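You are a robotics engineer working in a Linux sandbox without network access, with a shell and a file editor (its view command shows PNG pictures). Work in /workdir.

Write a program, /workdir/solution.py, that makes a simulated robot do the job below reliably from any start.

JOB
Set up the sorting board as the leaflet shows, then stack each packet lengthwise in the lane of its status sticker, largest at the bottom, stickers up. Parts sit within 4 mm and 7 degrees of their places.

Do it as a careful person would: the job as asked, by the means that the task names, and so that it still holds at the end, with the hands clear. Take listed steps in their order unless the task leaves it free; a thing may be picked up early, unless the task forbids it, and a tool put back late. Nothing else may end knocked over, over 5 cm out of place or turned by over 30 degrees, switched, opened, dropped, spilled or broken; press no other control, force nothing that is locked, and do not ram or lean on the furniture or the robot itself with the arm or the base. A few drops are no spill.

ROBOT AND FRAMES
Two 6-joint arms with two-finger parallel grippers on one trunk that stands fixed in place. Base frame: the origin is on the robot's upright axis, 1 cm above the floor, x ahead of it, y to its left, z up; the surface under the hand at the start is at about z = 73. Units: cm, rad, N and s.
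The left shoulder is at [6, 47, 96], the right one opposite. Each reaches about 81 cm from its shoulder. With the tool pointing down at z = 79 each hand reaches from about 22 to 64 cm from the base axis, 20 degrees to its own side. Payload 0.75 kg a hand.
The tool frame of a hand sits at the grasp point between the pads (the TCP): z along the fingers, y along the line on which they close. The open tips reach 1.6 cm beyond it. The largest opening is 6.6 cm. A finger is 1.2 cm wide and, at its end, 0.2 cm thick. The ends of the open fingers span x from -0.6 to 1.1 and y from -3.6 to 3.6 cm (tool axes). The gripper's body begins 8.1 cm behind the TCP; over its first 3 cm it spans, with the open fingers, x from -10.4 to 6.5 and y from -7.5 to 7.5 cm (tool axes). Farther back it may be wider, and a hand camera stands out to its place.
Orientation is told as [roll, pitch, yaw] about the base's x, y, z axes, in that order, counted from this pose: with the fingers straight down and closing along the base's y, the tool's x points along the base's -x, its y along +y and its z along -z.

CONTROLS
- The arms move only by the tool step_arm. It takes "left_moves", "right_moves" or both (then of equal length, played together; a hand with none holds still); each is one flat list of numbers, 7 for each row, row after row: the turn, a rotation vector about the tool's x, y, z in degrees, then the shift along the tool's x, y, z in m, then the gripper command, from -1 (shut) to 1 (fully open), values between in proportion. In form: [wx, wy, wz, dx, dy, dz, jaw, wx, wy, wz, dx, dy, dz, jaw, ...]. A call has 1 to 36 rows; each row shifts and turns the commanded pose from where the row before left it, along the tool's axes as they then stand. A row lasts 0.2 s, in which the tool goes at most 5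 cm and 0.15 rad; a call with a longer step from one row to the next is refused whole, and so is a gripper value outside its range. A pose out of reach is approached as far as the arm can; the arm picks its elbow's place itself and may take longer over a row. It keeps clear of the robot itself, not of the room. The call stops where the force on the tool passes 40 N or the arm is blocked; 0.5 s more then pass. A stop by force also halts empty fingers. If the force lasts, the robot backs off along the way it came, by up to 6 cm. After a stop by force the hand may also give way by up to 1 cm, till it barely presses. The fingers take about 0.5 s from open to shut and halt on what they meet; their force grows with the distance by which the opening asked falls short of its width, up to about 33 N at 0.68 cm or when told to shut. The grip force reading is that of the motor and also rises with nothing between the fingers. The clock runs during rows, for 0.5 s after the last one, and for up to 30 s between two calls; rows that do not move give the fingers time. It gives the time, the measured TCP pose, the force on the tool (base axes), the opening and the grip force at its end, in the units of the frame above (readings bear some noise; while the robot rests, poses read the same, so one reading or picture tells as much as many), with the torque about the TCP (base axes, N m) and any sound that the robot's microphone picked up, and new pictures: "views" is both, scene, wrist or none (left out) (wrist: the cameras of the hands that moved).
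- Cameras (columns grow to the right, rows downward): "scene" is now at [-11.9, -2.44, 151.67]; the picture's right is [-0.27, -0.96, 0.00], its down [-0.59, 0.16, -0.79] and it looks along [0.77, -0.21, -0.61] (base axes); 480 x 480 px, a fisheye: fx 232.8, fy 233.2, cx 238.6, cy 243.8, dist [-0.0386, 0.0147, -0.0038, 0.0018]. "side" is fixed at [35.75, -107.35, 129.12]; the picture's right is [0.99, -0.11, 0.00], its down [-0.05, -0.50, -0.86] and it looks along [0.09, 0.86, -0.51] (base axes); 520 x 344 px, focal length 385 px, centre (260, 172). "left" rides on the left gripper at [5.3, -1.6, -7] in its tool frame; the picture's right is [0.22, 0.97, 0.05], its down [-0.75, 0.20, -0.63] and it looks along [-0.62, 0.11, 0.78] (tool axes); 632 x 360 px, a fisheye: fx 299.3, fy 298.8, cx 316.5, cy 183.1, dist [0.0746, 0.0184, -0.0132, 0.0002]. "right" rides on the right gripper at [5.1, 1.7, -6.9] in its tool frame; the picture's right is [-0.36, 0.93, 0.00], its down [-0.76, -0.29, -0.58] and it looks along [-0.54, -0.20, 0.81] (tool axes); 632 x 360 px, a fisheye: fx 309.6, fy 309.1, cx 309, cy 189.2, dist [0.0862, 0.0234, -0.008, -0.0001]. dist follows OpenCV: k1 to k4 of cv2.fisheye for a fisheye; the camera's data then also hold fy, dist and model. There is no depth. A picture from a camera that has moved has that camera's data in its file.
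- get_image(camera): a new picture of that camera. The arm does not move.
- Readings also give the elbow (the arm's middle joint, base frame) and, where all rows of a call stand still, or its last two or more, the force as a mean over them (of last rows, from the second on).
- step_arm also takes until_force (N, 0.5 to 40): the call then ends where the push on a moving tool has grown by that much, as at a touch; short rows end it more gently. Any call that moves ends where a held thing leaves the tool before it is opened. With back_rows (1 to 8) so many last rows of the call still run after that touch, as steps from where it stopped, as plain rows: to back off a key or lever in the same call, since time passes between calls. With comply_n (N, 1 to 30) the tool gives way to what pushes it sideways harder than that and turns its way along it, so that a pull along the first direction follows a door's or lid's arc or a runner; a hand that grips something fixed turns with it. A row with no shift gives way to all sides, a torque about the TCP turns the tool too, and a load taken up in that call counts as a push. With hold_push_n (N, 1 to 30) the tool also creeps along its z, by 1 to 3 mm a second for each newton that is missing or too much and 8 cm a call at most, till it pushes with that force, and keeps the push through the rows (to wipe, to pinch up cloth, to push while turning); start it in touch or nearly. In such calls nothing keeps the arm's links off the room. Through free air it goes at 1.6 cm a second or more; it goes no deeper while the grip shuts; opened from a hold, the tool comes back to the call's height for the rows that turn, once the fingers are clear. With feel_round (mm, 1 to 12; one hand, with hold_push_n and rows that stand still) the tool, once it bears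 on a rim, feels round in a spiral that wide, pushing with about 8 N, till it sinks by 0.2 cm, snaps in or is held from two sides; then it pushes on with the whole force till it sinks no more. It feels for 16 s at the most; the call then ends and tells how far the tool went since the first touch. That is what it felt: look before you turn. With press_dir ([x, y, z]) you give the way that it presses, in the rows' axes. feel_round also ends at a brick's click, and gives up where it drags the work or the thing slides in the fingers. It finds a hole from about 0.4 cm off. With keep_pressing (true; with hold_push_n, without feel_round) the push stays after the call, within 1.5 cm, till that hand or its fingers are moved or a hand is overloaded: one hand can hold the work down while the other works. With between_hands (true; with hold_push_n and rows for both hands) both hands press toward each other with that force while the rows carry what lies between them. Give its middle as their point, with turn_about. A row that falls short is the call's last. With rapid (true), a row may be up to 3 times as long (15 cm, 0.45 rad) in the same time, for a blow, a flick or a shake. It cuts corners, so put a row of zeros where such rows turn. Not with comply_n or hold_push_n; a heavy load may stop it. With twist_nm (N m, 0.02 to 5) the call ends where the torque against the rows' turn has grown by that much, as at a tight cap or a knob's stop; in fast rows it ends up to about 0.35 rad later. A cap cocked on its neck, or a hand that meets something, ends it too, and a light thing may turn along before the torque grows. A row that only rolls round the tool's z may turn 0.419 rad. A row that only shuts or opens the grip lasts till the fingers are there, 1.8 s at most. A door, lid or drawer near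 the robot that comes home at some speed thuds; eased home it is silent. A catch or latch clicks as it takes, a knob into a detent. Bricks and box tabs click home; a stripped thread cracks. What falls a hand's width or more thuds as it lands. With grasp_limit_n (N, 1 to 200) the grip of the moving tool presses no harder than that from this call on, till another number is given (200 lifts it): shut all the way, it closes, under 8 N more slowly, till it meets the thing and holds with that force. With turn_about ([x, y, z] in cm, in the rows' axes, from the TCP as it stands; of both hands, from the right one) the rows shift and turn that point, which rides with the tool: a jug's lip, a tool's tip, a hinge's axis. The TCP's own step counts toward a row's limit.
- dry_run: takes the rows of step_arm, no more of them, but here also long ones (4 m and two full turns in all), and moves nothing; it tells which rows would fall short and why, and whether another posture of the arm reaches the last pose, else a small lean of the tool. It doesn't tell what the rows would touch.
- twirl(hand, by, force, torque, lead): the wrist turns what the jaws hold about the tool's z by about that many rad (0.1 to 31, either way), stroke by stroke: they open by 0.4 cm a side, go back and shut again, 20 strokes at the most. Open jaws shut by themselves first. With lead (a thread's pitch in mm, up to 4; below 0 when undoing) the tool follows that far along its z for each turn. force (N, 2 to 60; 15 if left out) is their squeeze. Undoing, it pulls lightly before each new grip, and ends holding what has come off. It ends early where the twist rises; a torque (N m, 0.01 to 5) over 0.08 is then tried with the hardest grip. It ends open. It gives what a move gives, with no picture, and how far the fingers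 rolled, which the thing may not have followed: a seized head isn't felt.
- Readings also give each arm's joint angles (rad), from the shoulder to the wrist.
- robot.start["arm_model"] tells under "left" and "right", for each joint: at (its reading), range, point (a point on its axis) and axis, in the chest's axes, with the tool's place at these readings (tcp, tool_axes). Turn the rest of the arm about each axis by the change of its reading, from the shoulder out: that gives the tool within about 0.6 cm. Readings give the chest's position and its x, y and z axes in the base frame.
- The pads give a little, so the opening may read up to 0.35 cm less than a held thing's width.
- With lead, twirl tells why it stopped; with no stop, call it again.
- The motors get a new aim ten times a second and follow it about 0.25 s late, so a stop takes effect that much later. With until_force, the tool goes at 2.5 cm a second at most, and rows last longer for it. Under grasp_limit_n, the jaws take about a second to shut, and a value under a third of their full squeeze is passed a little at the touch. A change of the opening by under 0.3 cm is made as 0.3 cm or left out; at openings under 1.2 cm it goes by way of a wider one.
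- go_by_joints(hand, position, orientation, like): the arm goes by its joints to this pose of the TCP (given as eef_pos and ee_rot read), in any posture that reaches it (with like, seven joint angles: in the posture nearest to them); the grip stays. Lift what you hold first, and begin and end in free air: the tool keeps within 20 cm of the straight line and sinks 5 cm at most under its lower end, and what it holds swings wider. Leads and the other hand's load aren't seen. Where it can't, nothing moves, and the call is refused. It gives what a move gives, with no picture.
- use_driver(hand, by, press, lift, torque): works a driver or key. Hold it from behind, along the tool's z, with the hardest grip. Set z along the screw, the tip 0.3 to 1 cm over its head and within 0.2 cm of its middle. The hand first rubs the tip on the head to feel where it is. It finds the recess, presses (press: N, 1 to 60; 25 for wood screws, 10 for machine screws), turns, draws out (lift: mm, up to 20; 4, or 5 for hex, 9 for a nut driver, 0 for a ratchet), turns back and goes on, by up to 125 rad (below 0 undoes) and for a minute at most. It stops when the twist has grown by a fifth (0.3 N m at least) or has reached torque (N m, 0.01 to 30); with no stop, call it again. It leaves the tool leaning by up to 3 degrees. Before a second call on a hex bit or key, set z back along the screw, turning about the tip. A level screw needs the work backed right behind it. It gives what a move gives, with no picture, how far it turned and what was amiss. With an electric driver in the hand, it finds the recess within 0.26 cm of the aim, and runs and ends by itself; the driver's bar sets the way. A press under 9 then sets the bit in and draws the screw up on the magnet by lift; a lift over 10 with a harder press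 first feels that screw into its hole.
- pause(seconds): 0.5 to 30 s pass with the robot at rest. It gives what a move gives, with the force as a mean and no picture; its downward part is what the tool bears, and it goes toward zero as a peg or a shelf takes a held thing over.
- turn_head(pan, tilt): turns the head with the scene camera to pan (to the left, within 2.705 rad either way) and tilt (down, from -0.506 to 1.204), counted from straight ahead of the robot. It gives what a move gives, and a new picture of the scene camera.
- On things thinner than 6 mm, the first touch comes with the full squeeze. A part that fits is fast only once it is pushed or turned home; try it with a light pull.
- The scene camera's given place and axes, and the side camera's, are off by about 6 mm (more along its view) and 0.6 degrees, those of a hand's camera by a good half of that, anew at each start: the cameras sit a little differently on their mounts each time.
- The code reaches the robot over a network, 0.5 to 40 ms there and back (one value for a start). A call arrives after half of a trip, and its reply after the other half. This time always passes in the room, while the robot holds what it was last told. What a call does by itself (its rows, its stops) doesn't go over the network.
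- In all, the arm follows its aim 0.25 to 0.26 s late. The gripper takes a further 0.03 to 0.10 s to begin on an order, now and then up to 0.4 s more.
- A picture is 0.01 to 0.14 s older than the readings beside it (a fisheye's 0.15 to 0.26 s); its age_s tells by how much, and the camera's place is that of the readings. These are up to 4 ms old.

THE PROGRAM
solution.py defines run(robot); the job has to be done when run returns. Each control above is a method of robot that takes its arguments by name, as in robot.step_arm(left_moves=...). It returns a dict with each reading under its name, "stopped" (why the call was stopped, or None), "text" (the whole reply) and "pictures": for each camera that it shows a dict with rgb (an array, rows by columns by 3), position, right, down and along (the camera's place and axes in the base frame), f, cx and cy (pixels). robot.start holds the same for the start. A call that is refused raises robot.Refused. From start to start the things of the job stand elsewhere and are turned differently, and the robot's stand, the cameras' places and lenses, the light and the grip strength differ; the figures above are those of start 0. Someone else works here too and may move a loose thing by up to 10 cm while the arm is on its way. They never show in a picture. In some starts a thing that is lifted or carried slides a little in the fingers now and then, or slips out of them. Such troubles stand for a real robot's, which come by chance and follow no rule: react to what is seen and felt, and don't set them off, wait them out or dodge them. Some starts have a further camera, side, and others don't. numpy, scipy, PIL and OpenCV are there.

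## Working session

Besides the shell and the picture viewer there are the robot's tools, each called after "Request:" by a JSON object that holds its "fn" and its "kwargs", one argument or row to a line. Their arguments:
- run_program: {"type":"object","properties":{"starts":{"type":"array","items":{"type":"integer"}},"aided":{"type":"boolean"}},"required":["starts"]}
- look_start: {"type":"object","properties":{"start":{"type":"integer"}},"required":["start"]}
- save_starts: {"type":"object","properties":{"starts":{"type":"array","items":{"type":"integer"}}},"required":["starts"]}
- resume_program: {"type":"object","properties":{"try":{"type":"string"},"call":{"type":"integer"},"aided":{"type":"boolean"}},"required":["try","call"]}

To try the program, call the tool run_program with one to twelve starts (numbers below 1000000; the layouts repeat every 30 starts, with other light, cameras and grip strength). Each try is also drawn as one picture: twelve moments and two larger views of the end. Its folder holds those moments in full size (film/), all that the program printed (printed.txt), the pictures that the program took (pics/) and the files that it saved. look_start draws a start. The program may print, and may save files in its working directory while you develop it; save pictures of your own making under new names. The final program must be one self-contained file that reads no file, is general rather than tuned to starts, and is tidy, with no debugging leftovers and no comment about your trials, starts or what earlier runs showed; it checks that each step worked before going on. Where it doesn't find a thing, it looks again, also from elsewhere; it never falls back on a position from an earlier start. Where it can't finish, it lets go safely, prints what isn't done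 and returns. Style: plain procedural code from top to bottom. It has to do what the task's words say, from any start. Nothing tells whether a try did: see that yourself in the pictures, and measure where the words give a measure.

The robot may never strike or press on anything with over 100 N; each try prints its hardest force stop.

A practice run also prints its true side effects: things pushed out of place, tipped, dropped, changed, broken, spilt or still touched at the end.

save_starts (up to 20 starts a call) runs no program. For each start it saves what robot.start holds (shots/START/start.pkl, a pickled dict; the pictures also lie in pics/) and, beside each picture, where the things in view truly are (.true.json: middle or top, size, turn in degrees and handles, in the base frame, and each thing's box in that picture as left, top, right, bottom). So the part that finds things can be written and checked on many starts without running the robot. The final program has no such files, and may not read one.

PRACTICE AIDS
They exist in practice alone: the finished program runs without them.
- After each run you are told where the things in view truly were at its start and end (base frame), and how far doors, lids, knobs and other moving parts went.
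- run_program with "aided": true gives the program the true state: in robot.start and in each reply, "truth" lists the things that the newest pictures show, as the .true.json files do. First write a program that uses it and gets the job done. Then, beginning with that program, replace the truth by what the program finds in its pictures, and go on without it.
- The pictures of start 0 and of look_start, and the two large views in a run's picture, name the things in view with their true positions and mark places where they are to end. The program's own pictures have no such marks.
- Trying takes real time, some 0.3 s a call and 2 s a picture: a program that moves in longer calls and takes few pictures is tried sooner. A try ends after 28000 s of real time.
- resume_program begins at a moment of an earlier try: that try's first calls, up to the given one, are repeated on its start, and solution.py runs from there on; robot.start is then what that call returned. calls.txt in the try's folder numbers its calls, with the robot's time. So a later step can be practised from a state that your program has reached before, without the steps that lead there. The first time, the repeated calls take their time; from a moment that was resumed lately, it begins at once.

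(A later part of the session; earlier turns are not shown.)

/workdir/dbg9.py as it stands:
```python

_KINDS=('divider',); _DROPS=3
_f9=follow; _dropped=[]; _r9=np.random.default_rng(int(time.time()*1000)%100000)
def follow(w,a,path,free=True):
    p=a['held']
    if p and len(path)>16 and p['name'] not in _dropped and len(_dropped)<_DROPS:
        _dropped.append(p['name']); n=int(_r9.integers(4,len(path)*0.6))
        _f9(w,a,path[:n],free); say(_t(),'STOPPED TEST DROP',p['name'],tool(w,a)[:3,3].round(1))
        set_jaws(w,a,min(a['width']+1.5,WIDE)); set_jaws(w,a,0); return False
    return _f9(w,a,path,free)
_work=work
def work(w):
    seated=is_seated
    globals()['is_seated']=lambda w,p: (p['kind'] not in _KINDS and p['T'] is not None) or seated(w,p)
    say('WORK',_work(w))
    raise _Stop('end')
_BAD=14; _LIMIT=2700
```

```bash
cd /workdir && sed -i 's/_DROPS=3/_DROPS=2/' dbg9.py && sh build.sh "dbg0.py dbg5.py dbg9.py" && cat src/70_plan.py src/72_moves.py src/80_handle.py src/90_run.py
```

```text
# ---------------------------------------------------------------- planning grasps
# A hold is one arm's grasp of a part at one place: "grasp" is the tool's pose in the part's frame,
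# "tool" its pose in the room (rolled off the grasp where reach demands it), "cost" its risk.

REGRASP_COST, PASSING_COST, DETOUR_COST = 2.5, 4.0, 12.0
STRAIGHT_ELBOW = 0.2
LEANS = np.arange(-60, 61, 7.5) * DEG


def list_grasps(world, part, T):
    """The pinches on the sides of the part that face upward in this pose: poses, widths, bites and costs."""
    first, last = placed([part["boxes"][0], part["boxes"][-1]], pose(), world["scale"])
    grasps = []
    for inward, closing in itertools.product((X, Y, Z, -X, -Y, -Z), (X, Y, Z)):
        B, size = last if closing[2] or inward[2] > 0 else first
        along, width, thickness = np.cross(closing, inward), size @ closing, abs(size @ inward)
        if T[2, :3] @ inward > -0.4 or inward @ closing or width > WIDE - 0.35 or (closing[1] and inward[2]):
            continue
        span, bites = abs(size @ along) / 2 - 1.0, [bite for bite in (1.0, 1.5, 2.0) if bite < thickness - 0.9]
        if part["kind"] == "divider" and closing[2]:
            bites = [0.85]
        offsets = [*np.linspace(-span, span, 9), *[-span - 0.4, span + 0.4] * (part["kind"] == "packet")]
        for lean, offset, bite, flip in itertools.product(LEANS, offsets, bites or [thickness - 0.06], (1, -1)):
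            ahead = np.cos(lean) * inward + np.sin(lean) * along
            axes = np.array([flip * (np.cos(lean) * along - np.sin(lean) * inward), flip * closing, ahead]).T
            corner = 0.5 * abs(np.sin(lean)) * (bite < 1)
            tip = B[:3, 3] + offset * along + (bite - corner - thickness / 2) * inward
            cost = (0.03 * offset ** 2 + 0.3 * (offset / span) ** 2 + 0.6 * (2 - bite) ** 2 + 0.7 * lean ** 2
                    + 3 * corner + 4 * max(abs(offset) - span, 0) + 0.2 / (WIDE - width) ** 2)
            grasps.append((pose(tip - axes @ TIP, axes), width, bite, cost))
    return [np.array(column) for column in zip(*grasps)]


def jaw_gap(width, roll=0.0):
    """The least opening with which the fingers pass down or up beside a part."""
    return min(width + (0.7 if width > 1 else 1.2) + 2.2 * abs(roll), WIDE)


def pose_costs(arm, tools, widths, boxes, roll=0.0):
    """The risk of working at each tool pose: infinite out of reach or without room."""
    costs = np.full(len(tools), np.inf)
    spare = -0.5 if arm["held"] else 0.7
    usable = reachable(arm, tools, spare) & (tools[:, 2, 2] < -0.4 - 0.1 * spare)
    usable[usable] = reachable(arm, shifted(tools[usable], HOVER * Z), -0.5)
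    for width in np.unique(widths[usable]):
        some = usable & (widths == width)
        room = clearances(gripper_pieces(arm, jaw_gap(width, roll)), tools[some], boxes)
        costs[some] = np.where(room > -0.2 + 0.15 * spare, 3 * np.exp(-room / 0.3) + 0.5 * np.exp(-room), np.inf)
        costs[some] += 0.15 * sum(~reachable(arm, tools[some], margin) for margin in (1.2, 2, 3))
        costs[some] += 0.15 / (solve(arm["hand"], tools[some])[:, 2] - STRAIGHT_ELBOW) ** 2
    return costs


def doubts(world, tools):
    """The added risk of tool poses that are like those in which a grasp has failed."""
    marks = np.array([[*TIP, 1], [*(TIP - 3 * Z), 1]]).T
    return sum(2 * np.exp(-(((tools - failed) @ marks) ** 2).sum((1, 2))) for failed in world["failures"])


def blindness(arm, part, T, tools):
    """The added risk of tool poses from above which the hand's camera has little of the part in its picture."""
    cameras, view = shifted(tools, HOVER * Z) @ arm["camera"], {**arm["lens"], "T": pose()}
    points = apply(T, part["edges"][::len(part["edges"]) // 20, :3])
    seen = in_sight(view, project(view, (points - cameras[:, None, :3, 3]) @ cameras[:, :3, :3]))
    return 8 * np.exp(-seen.mean(1) / 0.11)


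def rolled(world, part, T, grasps, roll, taking):
    """Tool poses that lean off these grasps: round the pinch for taking, round the part's lower edge for leaving."""
    if not taking:
        return T @ about(np.sign(roll) * part["size"][0] * world["scale"] / 2 * X, turn(roll * Y)) @ grasps
    pinches = T @ grasps @ pose(PINCH)
    axes = pinches[:, :3, 0] if part["kind"] == "sign" else unit(np.cross(Z, pinches[:, :3, 1]))
    tilts = Rotation.from_rotvec(roll * axes).as_matrix()
    return pose(pinches[:, :3, 3], tilts @ pinches[:, :3, :3]) @ pose(-PINCH)


def list_holds(world, part, T, grasps, taking):
    """For each arm and grasp, the best hold for taking the part from a pose or for leaving it there."""
    poses, widths, bites, own_costs = grasps
    boxes, holds = obstacles(world, part), {}
    usual = {"packet": 9, "sign": 12, "divider": 12}[part["kind"]] * DEG * (1 if taking else 0.6)
    rolls = np.array(sorted(range(-8, 9), key=abs)) * usual / 3
    for arm in world["arms"].values():
        body = np.array([corners(box) for box in body_boxes(arm)])
        room = clearances(body, poses, placed(part["boxes"], pose(), world["scale"]))
        best = np.where((room > 0.8) | (arm["held"] is part), np.inf, -1)
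        for roll in rolls if taking or part["kind"] == "packet" else rolls[:1]:
            risk = abs(roll / usual) ** 1.7 + 0.5 * bool(roll)
            index = np.flatnonzero((best > risk) & (abs(roll) * widths / 2 < bites - 0.35))
            if not len(index):
                break
            tools = rolled(world, part, T, poses[index], roll, taking)
            costs = pose_costs(arm, tools, widths[index], boxes, roll) + risk
            if taking:
                costs += doubts(world, tools) + blindness(arm, part, T, tools)
            for i, tool_pose, cost in zip(index, tools, costs):
                if cost < best[i]:
                    best[i] = cost
                    holds[arm["hand"], i] = {"hand": arm["hand"], "grasp": poses[i], "width": widths[i], "roll": roll,
                                             "bite": bites[i], "tool": tool_pose, "cost": cost + own_costs[i] / 2}
    return holds


# ---------------------------------------------------------------- planning moves
# A move takes a part with one hold ("take") and leaves it with another ("leave") in a pose "T",
# which lies "depth" deep in a slot or pocket. Where these are holds of different hands, the one
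# passes the part to the other in the air.

DEPTHS = {"packet": 0.0, "sign": POCKET_TOP, "divider": RAIL_TOP}


def cheapest(options):
    return min(options, key=lambda option: option["cost"], default=None)


def free_table(world, margin=4):
    """Spots on the table that lie well within its edges."""
    x, y, across, along = cv2.boundingRect(world["table"])
    return np.array([(a, b, table_height(world)) for a in range(x, x + across, 3) for b in range(y, y + along, 3)
                     if cv2.pointPolygonTest(world["table"], (a, b), True) > margin]).reshape(-1, 3)


def list_stops(world, part, avoid):
    """Poses in which a part can wait for another grasp, and their costs: free table, for a sign rather a pocket."""
    boxes, scale = kit_boxes(world, part) + world["racks"] + list(avoid), world["scale"]
    stops = pose(free_table(world)[:, None], turns(Z, np.arange(0, 360, 15) * DEG)).reshape(-1, 4, 4)
    room = clearances(((CORNERS + Z / 2) * (part["size"] * scale + 2 * X))[None], stops, boxes)
    stops, costs = stops[room > 0.8], 2 * np.exp(-room[room > 0.8])
    if part["kind"] != "sign":
        return stops, costs
    pockets = np.array([way for y in LANES
                        for way in ways_round(part, world["board"] @ pose(scale * (POCKET_X * X + y * Y)))])
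    empty = clearances(corners(block(-0.5, 0.5, -3, 3, 2.5, 6))[None], pockets, boxes) > 0.2
    return np.r_[stops, pockets[empty]], np.r_[costs + 0.7 * DETOUR_COST, np.zeros(empty.sum())]


def leg_costs(world, holds, stops, boxes):
    """For each stop and hold: the cost of the hold and of its grasp at that stop (without boxes, by reach alone)."""
    costs = np.full((len(stops), len(holds) + 1), np.inf)
    for i, hold in enumerate(holds):
        arm, tools = world["arms"][hold["hand"]], stops @ hold["grasp"]
        costs[:, i] = hold["cost"] + pose_costs(arm, tools, np.full(len(tools), hold["width"]), boxes)
    return costs


def varied(holds):
    """The cheapest hold for each arm and orientation."""
    kinds = {}
    for hold in sorted(holds, key=lambda hold: hold["cost"]):
        kinds.setdefault((hold["hand"], *hold["grasp"][:3, :3].round(2).ravel()), hold)
    return list(kinds.values())


def relay_move(world, part, takes, leaves, avoid):
    """The best move to a stop from which one of the last holds can take the part, or else nearer to that."""
    (stops, own_costs), takes, leaves = list_stops(world, part, avoid), varied(takes), varied(leaves)
    goal = world["board"] @ part["seat"]
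    for boxes, keep in (([], 80), (obstacles(world, part), 1)):
        first = leg_costs(world, takes, stops, boxes)
        farther = DETOUR_COST + np.abs(stops[:, 1, 3] - goal[1, 3]) / 8 - stops[:, :3, 1] @ goal[:3, 1]
        costs = own_costs + first.min(1) + np.minimum(leg_costs(world, leaves, stops, boxes).min(1), farther)
        best = np.argsort(costs)[:keep]
        if not np.isfinite(costs).any():
            return None
        stops, own_costs = stops[best], own_costs[best]
    hold = takes[first[best[0]].argmin()]
    return {"take": hold, "leave": {**hold, "tool": stops[0] @ hold["grasp"], "roll": 0.0}, "T": stops[0],
            "depth": POCKET_TOP * world["scale"] * (stops[0, 2, 3] > table_height(world)), "last": False,
            "cost": costs[best[0]] + REGRASP_COST}


def meeting(world, holds):
    """A pose in the air in which two hands reach their grasps of a part most easily, or None."""
    random, count, boxes = world["random"], 6000, obstacles(world)
    places = random.uniform((28, -12, 18), (50, 12, 36), (count, 3)) + table_height(world) * Z
    poses, costs = pose(places, Rotation.random(count, random).as_matrix()), np.zeros(count)
    for hold, back in itertools.product(holds, (0, 1.5 * HOVER)):
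        arm, tools = world["arms"][hold["hand"]], poses @ hold["grasp"] @ pose(-back * Z)
        costs += np.abs(solve(arm["hand"], tools) - [0, 0, 1.4, 0, 1.1, 0]) ** 2 @ [0, 0, 2, 1, 2, 0.2]
        fine = reachable(arm, tools, 2.5)
        fine[fine] = clearances(gripper_pieces(arm, WIDE), tools[fine], boxes) > 3.5
        poses, costs = poses[fine], costs[fine]
    return poses[costs.argmin()] if len(poses) else None


def room_beside(world, hold, hand, grasps, width):
    """The gap between the hand of one hold and another hand that comes in open for each of these grasps."""
    boxes = placed(gripper_boxes(world["arms"][hold["hand"]], jaw_gap(hold["width"])), hold["grasp"], 1)
    pieces = gripper_pieces(world["arms"][hand], jaw_gap(width + 0.6))
    return np.min([clearances(pieces, grasps @ pose(-back * Z), boxes) for back in (0, 3)], 0)


def spread_of(holds, count):
    """Some of the holds, more of the cheap ones."""
    holds = sorted(holds, key=lambda hold: hold["cost"])
    return [holds[i] for i in np.unique((len(holds) * np.linspace(0, 0.95, count) ** 2).astype(int))] if holds else []


def passing_move(world, takes, leaves):
    """The best move that passes the part to one of the last holds of the other hand."""
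    options = []
    for first in spread_of(takes, 40):
        others = spread_of([hold for hold in leaves if hold["hand"] != first["hand"]], 150)
        grasps = np.array([hold["grasp"] for hold in others])
        room = room_beside(world, first, others[0]["hand"], grasps, others[0]["width"])
        options += [{"take": first, "leave": hold, "depth": 0.0, "last": False,
                     "cost": first["cost"] + hold["cost"] + 3 / gap ** 2 + PASSING_COST}
                    for hold, gap in zip(others, room) if gap > 0.7]
    for option in spread_of(options, 25):
        option["T"] = meeting(world, (option["take"], option["leave"]))
        if option["T"] is not None:
            return option
    return None


def best_move(world, part, grasps, takes, direct=True, avoid=()):
    """The cheapest way toward the part's seat that begins with one of these holds (not direct: to a stop)."""
    if not takes:
        return None
    goals, moves = ways_round(part, world["board"] @ part["seat"]), []
    for goal in goals if direct else []:
        moves += [{"take": takes[key], "leave": leave, "T": goal, "depth": DEPTHS[part["kind"]] * world["scale"],
                   "last": True, "cost": takes[key]["cost"] + leave["cost"]}
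                  for key, leave in list_holds(world, part, goal, grasps, False).items() if key in takes]
    least = cheapest(takes.values())["cost"]
    if not moves or cheapest(moves)["cost"] > least + REGRASP_COST:
        upright = list_grasps(world, part, goals[0])
        leaves = [hold for goal in goals for hold in list_holds(world, part, goal, upright, False).values()]
        moves += filter(None, [relay_move(world, part, takes.values(), leaves, avoid)])
        if not moves or (part["kind"] == "sign" and direct and cheapest(moves)["cost"] > least + PASSING_COST):
            leaves += [{"hand": hand, "grasp": grasp, "width": width, "cost": cost + PASSING_COST}
                       for grasp, width, _, cost in zip(*upright) for hand in HANDS]
            moves += filter(None, [passing_move(world, takes.values(), leaves)])
    return {**cheapest(moves), "direct": direct, "avoid": avoid} if moves else None


def plan_move(world, part, direct=True, avoid=()):
    grasps = list_grasps(world, part, part["T"])
    return best_move(world, part, grasps, list_holds(world, part, part["T"], grasps, True), direct, avoid)


def present_grasp(arm):
    return inverse(arm["grip"])[None], np.array([arm["width"]]), np.full(1, np.inf), np.zeros(1)


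def present_hold(arm):
    return {"hand": arm["hand"], "grasp": inverse(arm["grip"]), "width": arm["width"], "cost": 0.0}


def plan_carry(world, arm, direct, avoid):
    """Like plan_move, for a part that is in the hand."""
    return best_move(world, arm["held"], present_grasp(arm), {(arm["hand"], 0): present_hold(arm)}, direct, avoid)


# ---------------------------------------------------------------- taking and leaving parts

LIGHT, GENTLE, FIRM = 6, 18, 200


def roomiest_gap(world, part, hold):
    """The opening that leaves the fingers most room between the part and its neighbours."""
    boxes, width = obstacles(world, part), hold["width"]
    return max(np.linspace(jaw_gap(width, hold["roll"]), jaw_gap(width + 1.6, hold["roll"]), 5),
               key=lambda gap: min(clearances(finger_pieces(gap), hold["tool"][None], boxes)[0], (gap - width) / 2))


def is_holding(world, arm, roll=0.0):
    return -min(0.5, arm["width"] - 0.06) < opening(world, arm) - arm["width"] < 0.5 + 2.5 * abs(roll)


def rise(world, arm, height, way=Z):
    """Straight up or along another way, slowly at first."""
    here, stages = tool(world, arm), [h for h in (0.2, 0.5, 1, 1.5, 2) if h < height] + [height]
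< truncated lines 275-334 >
...     let_go(world, arm, gap, part["T"])
        return False
    part.update(T=None, missed_in=None, accepted=False)
    if part["kind"] == "packet" and abs(apply(hold["grasp"], TIP)[1]) > 2.5:
        measure_grip(world, arm, None)
    if is_holding(world, arm):
        draw_in(world, arm)
    return True


def take(world, part, hold):
    """Picks a part up, measuring it again on the way. Tells whether it is in the hand."""
    arm, relative = world["arms"][hold["hand"]], inverse(part["T"]) @ hold["tool"]
    gap, across = roomiest_gap(world, part, hold), (part["T"] @ hold["grasp"])[:3, 1]
    up = unit(Z - across[2] * across)
    top = max((corners(box) @ up).max() for box in placed(part["boxes"], part["T"], world["scale"]))
    above = top - (apply(hold["tool"], finger_pieces(gap)[:2]) @ up).min() + 0.6
    make_way(world, arm)
    arm["jaw"] = WIDE
    if not travel(world, arm, shifted(hold["tool"], above * up + max(HOVER - above, 2) * Z)):
        return False
    for height, tolerance in ((above, 0.17), (0, 0.22)):
        seen = confirm(world, [hand_view(world, arm)], part)
        goal, arm["jaw"] = shifted(part["T"] @ relative, height * up), gap
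        if not (seen and close_in(world, arm, goal, hold["width"], tolerance)):
            rise(world, arm, HOVER - height, up)
            return False
    if hold["bite"] < 0.6:
        glide(world, arm, [shifted(goal, -0.25 * up)], 0.2, False)
    if not pinch(world, arm, part, part["T"], hold):
        rise(world, arm, HOVER, up)
        return False
    return lift(world, arm, hold, gap)


def both_views(world, arm, watcher):
    """A picture by the working hand, and one by the watching hand with the working gripper blanked out."""
    views = [hand_view(world, arm)]
    if watcher:
        views.append(hand_view(world, watcher))
        blank_out(views[1], apply(tool(world, arm), gripper_pieces(arm, opening(world, arm))), 1)
    return views


def measure_grip(world, arm, watcher):
    """Measures how the part lies in the hand, where it may have slid or swung. Tells whether it was seen there."""
    if not is_holding(world, arm):
        return False
    views, here, thin = both_views(world, arm, watcher), tool(world, arm), arm["width"] < 1

    def fit_about(slide, sway, swung=0.0):
        guess = here @ about(PINCH, turn(swung * Y)) @ arm["grip"]
        twists = np.diag([slide, 0.04, slide, 0.08 if thin else 0.03, sway, 0.02 if thin else 0.008])
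        modes = modes_about(apply(here, PINCH), guess[:3, 3], twists @ np.kron(np.eye(2), here[:3, :3].T))
        fit = fit_part(world, views, arm["held"], guess, modes)
        return {"T": fit["T"], **{key: fit[key] - 0.03 * slide - 0.06 * bool(swung) for key in ("score", "rank")}}

    fit = max(fit_about(0.15, 0.04), fit_about(0.35, 0.07), fit_about(0.7, 0.16), key=lambda fit: fit["score"])
    if fit["score"] < (0.42 if watcher else 0.28):
        fit = max(fit, *(fit_about(0.9, 0.13, a * DEG) for a in range(-90, 91, 20)), key=lambda fit: fit["rank"])
    if fit["score"] > GOOD_FIT:
        arm["grip"] = inverse(here) @ fit["T"]
    return fit["score"] > GOOD_FIT


def leaving_hold(world, arm, part, T):
    return list_holds(world, part, T, present_grasp(arm), False).get((arm["hand"], 0))


def entry_path(world, arm, move):
    """Tool poses that bring a thin part into its slot: one end first, up to that end's stop, then level."""
    half, depth, paths = arm["held"]["size"][1] * world["scale"] / 2, move["depth"], []
    for end in (1, -1):
        tilt = about(end * half * Y, turn(-0.27 * end * depth / half * X))
        stages = ((tilt, -0.35, depth + 0.3), (tilt, -0.35, 0.66 * depth), (tilt, 0.22, 0.66 * depth),
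                  (pose(), 0.2, 0.5 * depth), (pose(), 0, 0))
        paths.append(np.array([move["T"] @ pose(end * slide * Y + height * Z) @ T @ inverse(arm["grip"])
                               for T, slide, height in stages]))
    return max(paths, key=lambda path: reachable(arm, path).all() + solve(arm["hand"], path[1])[2])


def dropping_pose(move, hold):
    """Where a packet is let go. If it is held off its middle it tips, and lands a little toward the fingers."""
    return shifted(hold["tool"], 0.25 * Z - 0.03 * np.clip(apply(hold["grasp"], TIP)[1], -3.5, 3.5) * move["T"][:3, 1])


def lower(world, arm, move, watcher, trusting):
    """Lowers the held part from above into its place. Gives the hold there, or None if it did not get in."""
    part, depth = arm["held"], move["depth"]
    for height, tolerance in ((1.0, [0.4, 0.4, 0.5]), (0, [0.11, 0.11, 0.22])):
        hold = (measure_grip(world, arm, watcher) or trusting) and leaving_hold(world, arm, part, move["T"])
        if not hold or not is_holding(world, arm):
            return None
        path = entry_path(world, arm, move) if depth else [dropping_pose(move, hold)]
        goal, feet = shifted(path[0], height * Z), apply(arm["grip"], (CORNERS[::2] + Z / 2) * part["size"])
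        if not (glide(world, arm, [goal], 0.7) and settle(world, arm, goal, feet, tolerance)):
            return None
    if depth:
        if not (glide(world, arm, path[1:2], 0.35) and glide(world, arm, path[2:], 0.35, False)):
            return None
        measure_grip(world, arm, watcher)
        ends = apply(inverse(move["T"]) @ tool(world, arm) @ arm["grip"], np.outer([0.5, -0.5], Y) * part["size"])
        if abs(ends[:, 0].mean()) > 0.6 or ends[:, 2].max() > depth - 0.7 or not is_holding(world, arm):
            return None
    return hold


def let_go(world, arm, gap, T):
    """Leaves the held part, which should come to rest in that pose, and lifts the hand off it."""
    set_jaws(world, arm, gap)
    arm["held"]["T"], arm["held"] = T, None
    rise(world, arm, HOVER)
    set_jaws(world, arm, WIDE)


def put_down(world, arm):
    """The last resort: leaves the held part, turned as it is, on the roomiest spot of the table in reach."""
    here, pieces = tool(world, arm), load_pieces(world, arm, WIDE)
    offset = here[:3, 3] * [1, 1, 0] + (apply(here, pieces)[..., 2].min() - 0.4) * Z
    goals = pose(free_table(world) - offset) @ here
    worth = clearances(pieces, goals, kit_boxes(world) + world["racks"]) + 9 * reachable(arm, goals)
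    if travel(world, arm, shifted(goals[worth.argmax()], HOVER * Z)):
        glide(world, arm, [goals[worth.argmax()]], 0.5)
    let_go(world, arm, jaw_gap(arm["width"]), tool(world, arm) @ arm["grip"])


def deliver(world, arm, move, attempt):
    """Leaves the held part in the move's place and checks it there. Tells whether the hand let go."""
    part, watcher = arm["held"], partner(world, arm)
    if not travel(world, arm, shifted(move["leave"]["tool"], HOVER * Z)):
        rise(world, arm, 2)
        measure_grip(world, arm, None)
        return False
    if (arm["width"] > 1 and not attempt) or not go_to_see(world, watcher, part, shifted(move["T"], 3 * Z)):
        watcher = None
    hold = lower(world, arm, move, watcher, attempt > 2)
    if not hold:
        rise(world, arm, 4)
        return False
    let_go(world, arm, roomiest_gap(world, part, hold), move["T"])
    if not confirm(world, both_views(world, arm, watcher), part, any_way=part["lost_at"] is not None):
        look_around(world, move["T"][:3, 3])
    return True


def back_off(world, arm):
    rise(world, arm, 1.5 * HOVER, -tool(world, arm)[:3, 2])


def hand_over(world, arm, move):
    """Passes the held part to the other hand in the air. Gives the arm that holds it in the end."""
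    part, other, hold = arm["held"], partner(world, arm), {**move["leave"], "roll": 0.0}

    def goal(back):
        return tool(world, arm) @ arm["grip"] @ hold["grasp"] @ pose(-back * Z)

    def is_ready():
        return (measure_grip(world, arm, other)
                and room_beside(world, present_hold(arm), other["hand"], hold["grasp"][None], hold["width"])[0] > 0.3)

    if not (travel(world, arm, move["T"] @ inverse(arm["grip"])) and go_to_see(world, other, part, move["T"])
            and is_ready() and route(world, other, goal(1.5 * HOVER))[1] and travel(world, other, goal(1.5 * HOVER))):
        return arm
    other["jaw"] = jaw_gap(hold["width"] + 0.6)
    if not (all(is_ready() and close_in(world, other, goal(back), hold["width"], 0.17) for back in (4, 0))
            and pinch(world, other, part, tool(world, arm) @ arm["grip"], hold)):
        back_off(world, other)
        return arm
    set_jaws(world, arm, jaw_gap(arm["width"] + 0.6))
    arm["held"] = None
    back_off(world, arm)
    return other


def carry(world, arm, move):
    """Brings the held part to its place, planning anew after each setback."""
    part = arm["held"]
    for attempt in range(9):
        if not is_holding(world, arm):
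            set_jaws(world, arm, 0)
            if opening(world, arm) < 0.06 + 0.15 * arm["width"]:
                arm["held"], part["lost_at"] = None, tool(world, arm)[:3, 3]
                rise(world, arm, HOVER)
                return
        make_way(world, arm)
        if attempt:
            move = plan_carry(world, arm, move["direct"] and attempt < 6, move["avoid"])
        if not move or not is_holding(world, arm) or attempt == 8:
            break
        if move["leave"]["hand"] != arm["hand"]:
            arm = hand_over(world, arm, move)
        elif deliver(world, arm, move, attempt):
            return
    put_down(world, arm)
    look_around(world, part["T"][:3, 3])


# ---------------------------------------------------------------- the job

MOST_TRIES, EASY_COST, RISKY_COST = 9, 2.0, 5.5


def make_move(world, part, move):
    part["tries"] += 1
    if take(world, part, move["take"]):
        carry(world, world["arms"][move["take"]["hand"]], move)
        part["accepted"] = is_near_seat(world, part, 0.19 + 0.025 * part["tries"])
    else:
        world["failures"].append(move["take"]["tool"])
        look_around(world, middle_of(world, part))


def in_the_way(world, part):
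    """The parts that lie on this one or in its seat."""
    above = [other for other in lying_on(world, part, part["T"]) if other["kind"] == "packet" or not is_upright(other)]
    above = [other for other in above if middle_of(world, other)[2] > middle_of(world, part)[2]]
    return above + [other for other in lying_on(world, part, world["board"] @ part["seat"])
                    if not is_seated(world, other)]


def move_aside(world, part, blocked):
    """A move that takes a part well away from another one."""
    return plan_move(world, part, False, [(pose(middle_of(world, blocked), blocked["T"][:3, :3]), blocked["size"] + 7)])


def risk_of(move):
    return move["take"]["cost"] if move else np.inf


def clearing_move(world, part):
    """A part to take away so that this one can be taken with less risk, and the move for that."""
    blockers = in_the_way(world, part)
    if blockers:
        return blockers[0], move_aside(world, blockers[0], part)
    others = [other for other in world["parts"] if other is not part and other["T"] is not None]
    others.sort(key=lambda other: np.linalg.norm(middle_of(world, other) - middle_of(world, part)))
    risk = risk_of(plan_move(world, part))
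    for other in others[:5] if risk > RISKY_COST else []:
        T, other["T"] = other["T"], None
        helps, other["T"] = risk_of(plan_move(world, part)) < risk - EASY_COST, T
        other = (in_the_way(world, other) + [other])[0]
        move = helps and move_aside(world, other, part)
        if move:
            return other, move
    return part, None


def dig_out(world, part):
    """Takes away what hinders a part, and moves the part before that comes back. Tells whether anything was moved."""
    steps = []
    while part["T"] is not None:
        other, move = clearing_move(world, part)
        if not move or other["tries"] >= MOST_TRIES:
            move = steps and not in_the_way(world, part) and plan_move(world, part, min(steps) >= part["step"])
            if move:
                make_move(world, part, move)
            break
        make_move(world, other, move)
        steps.append(other["step"])
    return bool(steps)


def next_move(world, waiting):
    """The part to move next, and its move.

    A sign that needs an empty pocket on its way goes first. Otherwise it is the first part that is easy
    to take, else the easiest.
    """
    options = []
    for part in waiting:
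        move = not in_the_way(world, part) and plan_move(world, part)
        if not move:
            continue
        if part["kind"] == "sign" and not part["tries"]:
            if not move["last"] and move["cost"] < DETOUR_COST:
                return part, move
        elif risk_of(move) < EASY_COST:
            return part, move
        options.append((part, move))
    return min(options, key=lambda option: option[1]["cost"], default=(None, None))


def work(world):
    """Seats the parts step by step, and looks for any that is lost. Tells whether all are seated."""
    while True:
        waiting = [part for part in world["parts"] if not is_seated(world, part)]
        if not waiting:
            return True
        lost = [part for part in waiting if part["T"] is None and part["tries"] < MOST_TRIES]
        if lost:
            search(world, lost[0])
            lost[0]["tries"] += 3 * (lost[0]["T"] is None)
            continue
        step = min(part["step"] for part in waiting)
        waiting = [part for part in waiting if part["step"] == step and part["tries"] < MOST_TRIES]
        waiting.sort(key=lambda part: (not part["tries"], -abs((world["board"] @ part["seat"])[1, 3])))
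        part, move = next_move(world, waiting)
        if risk_of(move) > RISKY_COST and any(dig_out(world, part) for part in waiting):
            continue
        if not move:
            return False
        make_move(world, part, move)


def inspect(world):
    """Looks the whole board over. Tells whether all parts are seated."""
    look_over(world, apply(world["board"], [(x, y, 5) for x in range(-12, 10, 3) for y in range(-21, 22, 3)]), 6)
    return all(is_seated(world, part) for part in world["parts"])


def do_job(world):
    if take_stock(world):
        for _ in range(3):
            if not work(world) or inspect(world):
                break


def clear_hands(world):
    for arm in sorted(world["arms"].values(), key=lambda arm: arm["held"] is not None):
        if arm["held"]:
            put_down(world, arm)
        park(world, arm)


def run(robot):
    world = make_world(robot)
    for stage in (do_job, clear_hands):
        try:
            stage(world)
        except robot.Refused as refusal:
            print("The robot refused a move:", refusal)
            for arm in world["arms"].values():
                arm["aim_known"] = False
    for part in world["parts"]:
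        if part["seat"] is None or not is_near_seat(world, part, 0.4, 7 * DEG):
            print("Not done:", part["name"], "is not in its place")
```

Request:
{"fn": "run_program", "kwargs": {
  "starts": [60,61,62,64,65]
}}

```text
start 60: the program ran to its end; ended at 851 s after 358 calls; force stops 0; side effects: none; picture: runs/029_start60/film.png
truly, at the start (base frame, cm): short lane divider middle [32.6, -4.5, 75.5], turned -7.0 degrees; short lane divider middle [36.2, -27.5, 75.5], turned 16.0 degrees; short lane divider middle [38.8, -6.0, 75.5], turned -8.0 degrees; short lane divider middle [43.0, -26.8, 75.5], turned -5.0 degrees; yellow lane sign middle [69.6, -42.0, 76.4], turned 96.0 degrees; blue lane sign middle [68.9, -52.7, 76.4], turned -82.0 degrees; green lane sign middle [61.5, 28.3, 76.4], turned -83.0 degrees; red lane sign middle [62.3, 19.8, 76.4], turned 98.0 degrees; large done packet middle [34.1, 30.4, 75.2], turned -82.0 degrees; large problem packet middle [37.6, 10.5, 75.4], turned -107.0 degrees; large in process packet middle [34.6, 23.1, 75.3], turned -80.0 degrees; large pending packet middle [42.5, -60.9, 75.1], turned -111.0 degrees; medium pending packet middle [52.6, 25.1, 74.7], turned 109.0 degrees; medium problem packet middle [41.6, -51.5, 75.0], turned -89.0 degrees; medium done packet middle [41.9, -42.0, 74.8], turned 77.0 degrees; small in process packet middle [58.6, -41.6, 74.5], turned -137.0 degrees
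truly, at the end (base frame, cm): short lane divider middle [55.4, -3.2, 76.3], turned -83.0 degrees; short lane divider middle [58.7, -32.5, 76.3], turned -83.0 degrees; short lane divider middle [56.5, -13.0, 76.3], turned -83.0 degrees; short lane divider middle [57.6, -22.7, 76.3], turned -83.0 degrees; yellow lane sign middle [69.6, -42.0, 76.4], turned 96.0 degrees; blue lane sign middle [68.9, -52.7, 76.4], turned -82.0 degrees; green lane sign middle [61.5, 28.3, 76.4], turned -83.0 degrees; red lane sign middle [62.3, 19.8, 76.4], turned 98.0 degrees; large done packet middle [34.1, 30.4, 75.2], turned -82.0 degrees; large problem packet middle [37.6, 10.5, 75.4], turned -107.0 degrees; large in process packet middle [34.6, 23.1, 75.3], turned -80.0 degrees; large pending packet middle [42.5, -60.9, 75.1], turned -111.0 degrees; medium pending packet middle [52.6, 25.1, 74.7], turned 109.0 degrees; medium problem packet middle [41.6, -51.5, 75.0], turned -89.0 degrees; medium done packet middle [41.9, -42.0, 74.8], turned 77.0 degrees; small in process packet middle [58.6, -41.6, 74.5], turned -137.0 degrees
ABORT end

start 61: the program ran to its end; ended at 885 s after 365 calls; force stops 0; side effects: none; picture: runs/029_start61/film.png
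truly, at the start (base frame, cm): short lane divider middle [43.3, 7.0, 76.3], turned 3.0 degrees; short lane divider middle [40.1, -14.5, 76.3], turned 151.0 degrees; short lane divider middle [38.2, 9.2, 76.3], turned -7.0 degrees; short lane divider middle [30.6, -5.0, 76.3], turned 172.0 degrees; yellow lane sign middle [66.7, 38.8, 77.2], turned 90.0 degrees; blue lane sign middle [61.3, -43.3, 77.2], turned -94.0 degrees; green lane sign middle [66.2, 30.0, 77.2], turned 84.0 degrees; red lane sign middle [61.5, -34.1, 77.2], turned -89.0 degrees; large done packet middle [37.6, -36.0, 76.0], turned -92.0 degrees; large problem packet middle [38.5, 44.9, 76.2], turned 82.0 degrees; large in process packet middle [43.1, -26.0, 76.1], turned -84.0 degrees; large pending packet middle [41.5, -48.9, 75.9], turned -82.0 degrees; medium pending packet middle [43.3, 35.5, 75.6], turned 96.0 degrees; medium problem packet middle [58.4, 32.5, 75.8], turned -89.0 degrees; medium done packet middle [40.5, 26.1, 75.7], turned -80.0 degrees; small in process packet middle [52.9, 23.5, 75.4], turned 88.0 degrees
truly, at the end (base frame, cm): short lane divider middle [55.1, -1.9, 77.1], turned -92.0 degrees; short lane divider middle [54.3, -21.0, 77.1], turned -92.0 degrees; short lane divider middle [55.5, 7.8, 77.1], turned 88.0 degrees; short lane divider middle [54.9, -11.4, 77.1], turned 88.0 degrees; yellow lane sign middle [66.7, 38.8, 77.2], turned 90.0 degrees; blue lane sign middle [61.3, -43.3, 77.2], turned -94.0 degrees; green lane sign middle [66.2, 30.0, 77.2], turned 84.0 degrees; red lane sign middle [61.5, -34.1, 77.2], turned -89.0 degrees; large done packet middle [37.6, -36.0, 76.0], turned -92.0 degrees; large problem packet middle [38.5, 44.9, 76.2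], turned 82.0 degrees; large in process packet middle [43.1, -26.0, 76.1], turned -84.0 degrees; large pending packet middle [41.5, -48.9, 75.9], turned -82.0 degrees; medium pending packet middle [43.3, 35.5, 75.6], turned 96.0 degrees; medium problem packet middle [58.4, 32.5, 75.8], turned -89.0 degrees; medium done packet middle [40.5, 26.1, 75.7], turned -80.0 degrees; small in process packet middle [52.9, 23.5, 75.4], turned 88.0 degrees
ABORT end

start 62: the program ran to its end; ended at 964 s after 397 calls; force stops 0; side effects: none; picture: runs/029_start62/film.png
truly, at the start (base frame, cm): short lane divider middle [31.0, -16.0, 75.6], turned -177.0 degrees; short lane divider middle [29.2, -36.9, 75.6], turned 0.0 degrees; short lane divider middle [38.6, -15.2, 75.6], turned 6.0 degrees; short lane divider middle [39.3, -34.3, 75.6], turned 2.0 degrees; yellow lane sign middle [61.0, 14.3, 76.5], turned 89.0 degrees; blue lane sign middle [58.8, -55.9, 76.5], turned -92.0 degrees; green lane sign middle [60.0, 4.2, 76.5], turned 90.0 degrees; red lane sign middle [59.7, -66.8, 76.5], turned -90.0 degrees; large done packet middle [33.1, 20.7, 75.3], turned -94.0 degrees; large problem packet middle [32.6, -1.3, 75.5], turned -101.0 degrees; large in process packet middle [34.8, -50.1, 75.4], turned 89.0 degrees; large pending packet middle [35.4, -69.8, 75.2], turned -80.0 degrees; medium pending packet middle [34.5, 7.8, 74.8], turned -100.0 degrees; medium problem packet middle [46.7, 10.1, 75.1], turned 110.0 degrees; medium done packet middle [31.2, -59.4, 74.9], turned -88.0 degrees; small in process packet middle [51.5, 22.1, 74.6], turned -59.0 degrees
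truly, at the end (base frame, cm): short lane divider middle [51.2, -26.3, 76.4], turned 90.0 degrees; short lane divider middle [51.2, -45.7, 76.4], turned 90.0 degrees; short lane divider middle [51.2, -16.5, 76.4], turned -90.0 degrees; short lane divider middle [51.1, -36.0, 76.4], turned -90.0 degrees; yellow lane sign middle [64.7, 14.5, 73.4], turned 91.0 degrees; blue lane sign middle [58.8, -55.9, 76.5], turned -92.0 degrees; green lane sign middle [60.0, 4.1, 76.5], turned 90.0 degrees; red lane sign middle [59.7, -66.8, 76.5], turned -90.0 degrees; large done packet middle [33.1, 20.7, 75.3], turned -94.0 degrees; large problem packet middle [32.6, -1.3, 75.5], turned -101.0 degrees; large in process packet middle [34.7, -50.2, 75.4], turned 90.0 degrees; large pending packet middle [35.4, -69.8, 75.2], turned -80.0 degrees; medium pending packet middle [34.5, 7.8, 74.8], turned -100.0 degrees; medium problem packet middle [46.6, 10.0, 75.1], turned 110.0 degrees; medium done packet middle [31.2, -59.4, 74.9], turned -88.0 degrees; small in process packet middle [51.5, 22.1, 74.6], turned -59.0 degrees
ABORT end

start 64: the program ran to its end; ended at 1120 s after 450 calls; force stops 0; side effects: none; picture: runs/029_start64/film.png
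truly, at the start (base frame, cm): short lane divider middle [34.0, 7.8, 77.3], turned -4.0 degrees; short lane divider middle [31.3, -14.2, 77.3], turned -7.0 degrees; short lane divider middle [40.6, 8.4, 77.3], turned 0.0 degrees; short lane divider middle [36.1, -14.6, 77.3], turned -13.0 degrees; yellow lane sign middle [68.3, 34.3, 78.3], turned -95.0 degrees; blue lane sign middle [59.2, -46.5, 78.3], turned -96.0 degrees; green lane sign middle [67.4, 23.8, 78.3], turned -94.0 degrees; red lane sign middle [60.3, -35.9, 78.3], turned -96.0 degrees; large done packet middle [45.7, 39.5, 77.0], turned 82.0 degrees; large problem packet middle [44.3, 29.9, 77.2], turned 76.0 degrees; large in process packet middle [36.1, -30.0, 77.1], turned 74.0 degrees; large pending packet middle [32.9, -46.8, 76.9], turned -88.0 degrees; medium pending packet middle [35.1, -38.9, 76.5], turned 83.0 degrees; medium problem packet middle [59.2, 34.1, 76.8], turned -100.0 degrees; medium done packet middle [42.0, 22.4, 76.6], turned 86.0 degrees; small in process packet middle [62.6, 41.7, 76.3], turned -12.0 degrees
truly, at the end (base frame, cm): short lane divider middle [54.5, -5.1, 78.2], turned -96.0 degrees; short lane divider middle [52.7, -25.7, 78.2], turned -96.0 degrees; short lane divider middle [55.8, 5.2, 78.2], turned 84.0 degrees; short lane divider middle [20.3, 8.2, 7.2], turned -168.0 degrees; yellow lane sign middle [68.3, 34.3, 78.3], turned -95.0 degrees; blue lane sign middle [59.2, -46.5, 78.3], turned -96.0 degrees; green lane sign middle [67.4, 23.8, 78.3], turned -94.0 degrees; red lane sign middle [60.3, -35.9, 78.3], turned -96.0 degrees; large done packet middle [45.7, 39.5, 77.0], turned 82.0 degrees; large problem packet middle [44.3, 29.9, 77.2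], turned 76.0 degrees; large in process packet middle [36.1, -30.0, 77.1], turned 74.0 degrees; large pending packet middle [32.9, -46.8, 76.9], turned -88.0 degrees; medium pending packet middle [35.1, -38.9, 76.5], turned 83.0 degrees; medium problem packet middle [59.2, 34.1, 76.8], turned -100.0 degrees; medium done packet middle [42.0, 22.4, 76.6], turned 86.0 degrees; small in process packet middle [62.6, 41.7, 76.3], turned -12.0 degrees
ABORT end

start 65: the program ran to its end; ended at 784 s after 328 calls; force stops 0; side effects: none; picture: runs/029_start65/film.png
truly, at the start (base frame, cm): short lane divider middle [30.8, 14.8, 77.3], turned -3.0 degrees; short lane divider middle [31.0, -6.5, 77.3], turned 1.0 degrees; short lane divider middle [37.8, 15.5, 77.3], turned -2.0 degrees; short lane divider middle [37.8, -4.7, 77.3], turned -1.0 degrees; yellow lane sign middle [60.7, -35.6, 78.2], turned -89.0 degrees; blue lane sign middle [60.9, 43.9, 78.2], turned -92.0 degrees; green lane sign middle [61.7, -24.6, 78.2], turned -90.0 degrees; red lane sign middle [58.6, 34.3, 78.2], turned -89.0 degrees; large done packet middle [33.4, -19.9, 76.9], turned -75.0 degrees; large problem packet middle [35.2, 31.3, 77.1], turned -75.0 degrees; large in process packet middle [33.6, 51.0, 77.0], turned -96.0 degrees; large pending packet middle [44.8, -40.6, 76.8], turned -99.0 degrees; medium pending packet middle [47.9, 47.6, 76.4], turned 97.0 degrees; medium problem packet middle [52.3, -34.1, 76.7], turned 82.0 degrees; medium done packet middle [49.4, 30.5, 76.5], turned 94.0 degrees; small in process packet middle [34.0, 39.6, 76.2], turned 68.0 degrees
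truly, at the end (base frame, cm): short lane divider middle [51.6, 5.1, 78.1], turned 91.0 degrees; short lane divider middle [51.9, -15.6, 78.1], turned -89.0 degrees; short lane divider middle [51.5, 15.3, 78.1], turned 91.0 degrees; short lane divider middle [51.6, -5.3, 78.1], turned -89.0 degrees; yellow lane sign middle [60.7, -35.6, 78.2], turned -89.0 degrees; blue lane sign middle [60.9, 43.9, 78.2], turned -92.0 degrees; green lane sign middle [61.7, -24.6, 78.2], turned -90.0 degrees; red lane sign middle [58.6, 34.3, 78.2], turned -89.0 degrees; large done packet middle [33.3, -19.9, 76.9], turned -76.0 degrees; large problem packet middle [35.2, 31.3, 77.1], turned -75.0 degrees; large in process packet middle [33.6, 51.0, 77.0], turned -96.0 degrees; large pending packet middle [44.8, -40.6, 76.8], turned -99.0 degrees; medium pending packet middle [47.9, 47.6, 76.4], turned 97.0 degrees; medium problem packet middle [52.3, -34.1, 76.7], turned 82.0 degrees; medium done packet middle [49.4, 30.5, 76.5], turned 94.0 degrees; small in process packet middle [34.0, 39.6, 76.2], turned 68.0 degrees
ABORT end
```

```bash
cd /workdir && cat u.sh && sh u.sh 029 | cut -c1-220 | head -150
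```

```text
# very compact trouble log
for d in runs/$1*; do echo "== $d"; grep -E "STOPPED|REFUSED|= False|lower = None|PLAN|> put_down|> hand_over|FOUND|LOST|ABORT|Error|real " $d/o.txt | grep -v -E "0.33 = False|deliver = False|take = False" | sed 's/ packet//; s/divider /d/; s/  */ /g; s/^ *[0-9.]* #//; s/\[ /[/g; s/ \]/]/g; s/; the commanded.*//; s/stopped in //; s/ seat mm.*//; s/confirm \(..\) = False/no-\1/; s/STOPPED //; s/> hand_over.*/HO/; s/ yaw -*[0-9]* last//; s/move(//; s/ calls.*//; s/ -> \([lr]\)\[[^]]*\][^]]*\]/ >\1/' | awk '{k=$2 $3 $4 $5 $6 $7; if (k!=p) print; p=k}' | cut -c1-110 | tr '\n' '|' ; echo; done
== runs/029_start60
100 PLAN d3 r[l-7 tip[0. 0. 2.9] r0 c0.1] >r at [58.3 -32.6 73.9] True c0.3)|110 TEST DROP d3 [49.6 -28.4 84.1]|127 FOUND d3 [52.36 -32.24 76.88] up [-0.8 -0. -0.6]|127 PLAN d3 r[l0 tip[-0.3 -4.8 0.1] r0 c1.2] >l at [34.
== runs/029_start61
115 PLAN d4 r[l7 tip[0. 0. 2.8] r0 c0.1] >r at [54. -21.2 74.9] True c0.4)|126 TEST DROP d4 [47.3 -18.2 87.2]|144 FOUND d4 [48.53 -17.61 77.49] up [0.98 -0.19 -0.04]|144 PLAN d4 r[l7 tip[0.4 -4.7 0.1] r0 c1.1] >l at [44.
== runs/029_start62
94 PLAN d2 r[l-7 tip[0. 0. 2.9] r0 c0.1] >r at [50.4 -45.8 74.1] True c0.2)|103 TEST DROP d2 [43.8 -40.2 84.7]|121 FOUND d2 [46.73 -42.46 76.39] up [0.97 0.15 -0.18]|121 PLAN d2 r[l-0 tip[0.3 3.2 0.1] r0 c0.8] >l at [39.
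== runs/029_start64
102 PLAN d3 r[l7 tip[0. 0. 3.2] r0 c0.1] >r at [52.9 -25.7 75.7] True c0.3)|111 TEST DROP d3 [42.5 -19.6 90.3]|128 no-d4|128 FOUND d3 [30.09 -13.88 74.83] up [0. 0. 1.]|128 FOUND d4 [40.39 -11.09 76.64] up [-0.97 -0.05 -
== runs/029_start65
104 PLAN d1 r[l15 tip[0. 0. 3.2] r0 c0.1] >r at [53.1 -15.7 75.5] True c0.4)|113 TEST DROP d1 [43.8 -12.2 90.6]|130 FOUND d1 [47.5 -12.86 77.99] up [-0.98 -0.16 -0.09]|130 PLAN d1 r[l7 tip[-0.5 -3.4 0.1] r0 c1.0] >l at [
```

```bash
cd /workdir && sh u.sh 029_start62 | tr '|' '\n'; sh u.sh 029_start64 | tr '|' '\n'
```

```text
== runs/029_start62
94 PLAN d2 r[l-7 tip[0. 0. 2.9] r0 c0.1] >r at [50.4 -45.8 74.1] True c0.2)
103 TEST DROP d2 [43.8 -40.2 84.7]
121 FOUND d2 [46.73 -42.46 76.39] up [0.97 0.15 -0.18]
121 PLAN d2 r[l-0 tip[0.3 3.2 0.1] r0 c0.8] >l at [39.5 -4.9 109.2] False c9.4)
129 HO
144 > put_down left
159 confirm yellow sign = False
159 FOUND yellow sign [61.6 14.27 73.4] up [1. 0. 0.01]
159 LOST d2
187 FOUND d2 [55.84 11.59 74.32] up [-0.13 0.12 0.98]
187 PLAN d2 l[l22 tip[0. -1.9 2.9] r0 c0.9] >r at [30.5 10.4 94.6] False c6.6)
196 HO
231 PLAN d3 r[l0 tip[0. 0. 3.4] r0 c0.3] >r at [50.5 -36.1 74.1] True c0.5)
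242 TEST DROP d3 [40.2 -34.8 84.4]
257 FOUND d3 [35.65 -34.39 74.33] up [0.98 -0. -0.22]
257 PLAN d3 r[l-15 tip[0.4 1.6 0.1] r0 c1.0] >l at [31.2 -0.7 98.8] False c9.6)
264 HO
311 PLAN d3 r[l0 tip[0. 0. 2.9] r0 c0.1] >r at [50.5 -36.1 74.1] True c0.2)
339 PLAN d1 r[l7 tip[0. 0. 2.9] r0 c0.1] >r at [50.6 -26.3 74.1] True c0.2)
368 PLAN d4 r[l-7 tip[0. 0. 2.9] r0 c0.2] >r at [50.6 -16.6 74.1] True c0.4)
ABORT end
END 964.1 #397 real 1033 cpu 97 MB 212

== runs/029_start64
102 PLAN d3 r[l7 tip[0. 0. 3.2] r0 c0.1] >r at [52.9 -25.7 75.7] True c0.3)
111 TEST DROP d3 [42.5 -19.6 90.3]
128 no-d4
128 FOUND d3 [30.09 -13.88 74.83] up [0. 0. 1.]
128 FOUND d4 [40.39 -11.09 76.64] up [-0.97 -0.05 -0.23]
128 PLAN d3 r[l-7 tip[0. 0. 3.2] r0 c0.1] >r at [52.9 -25.7 75.7] True c0.2)
155 PLAN d4 l[l22 tip[-0.6 -3.4 0.1] r0 c1.8] >r at [31.1 -1.7 101.7] False c6.3)
165 HO
166 TEST DROP d4 [35.6 -6.3 93.7]
192 LOST d4
391 PLAN d2 l[l30 tip[0. 0. 3.2] r0 c0.2] >l at [56. 5.3 75.7] True c0.6)
419 PLAN d1 r[l-38 tip[0. 0. 3.2] r0 c0.3] >r at [54.9 -5. 75.7] True c0.7)
ABORT end
END 1120.1 #450 real 1209 cpu 139 MB 303
```

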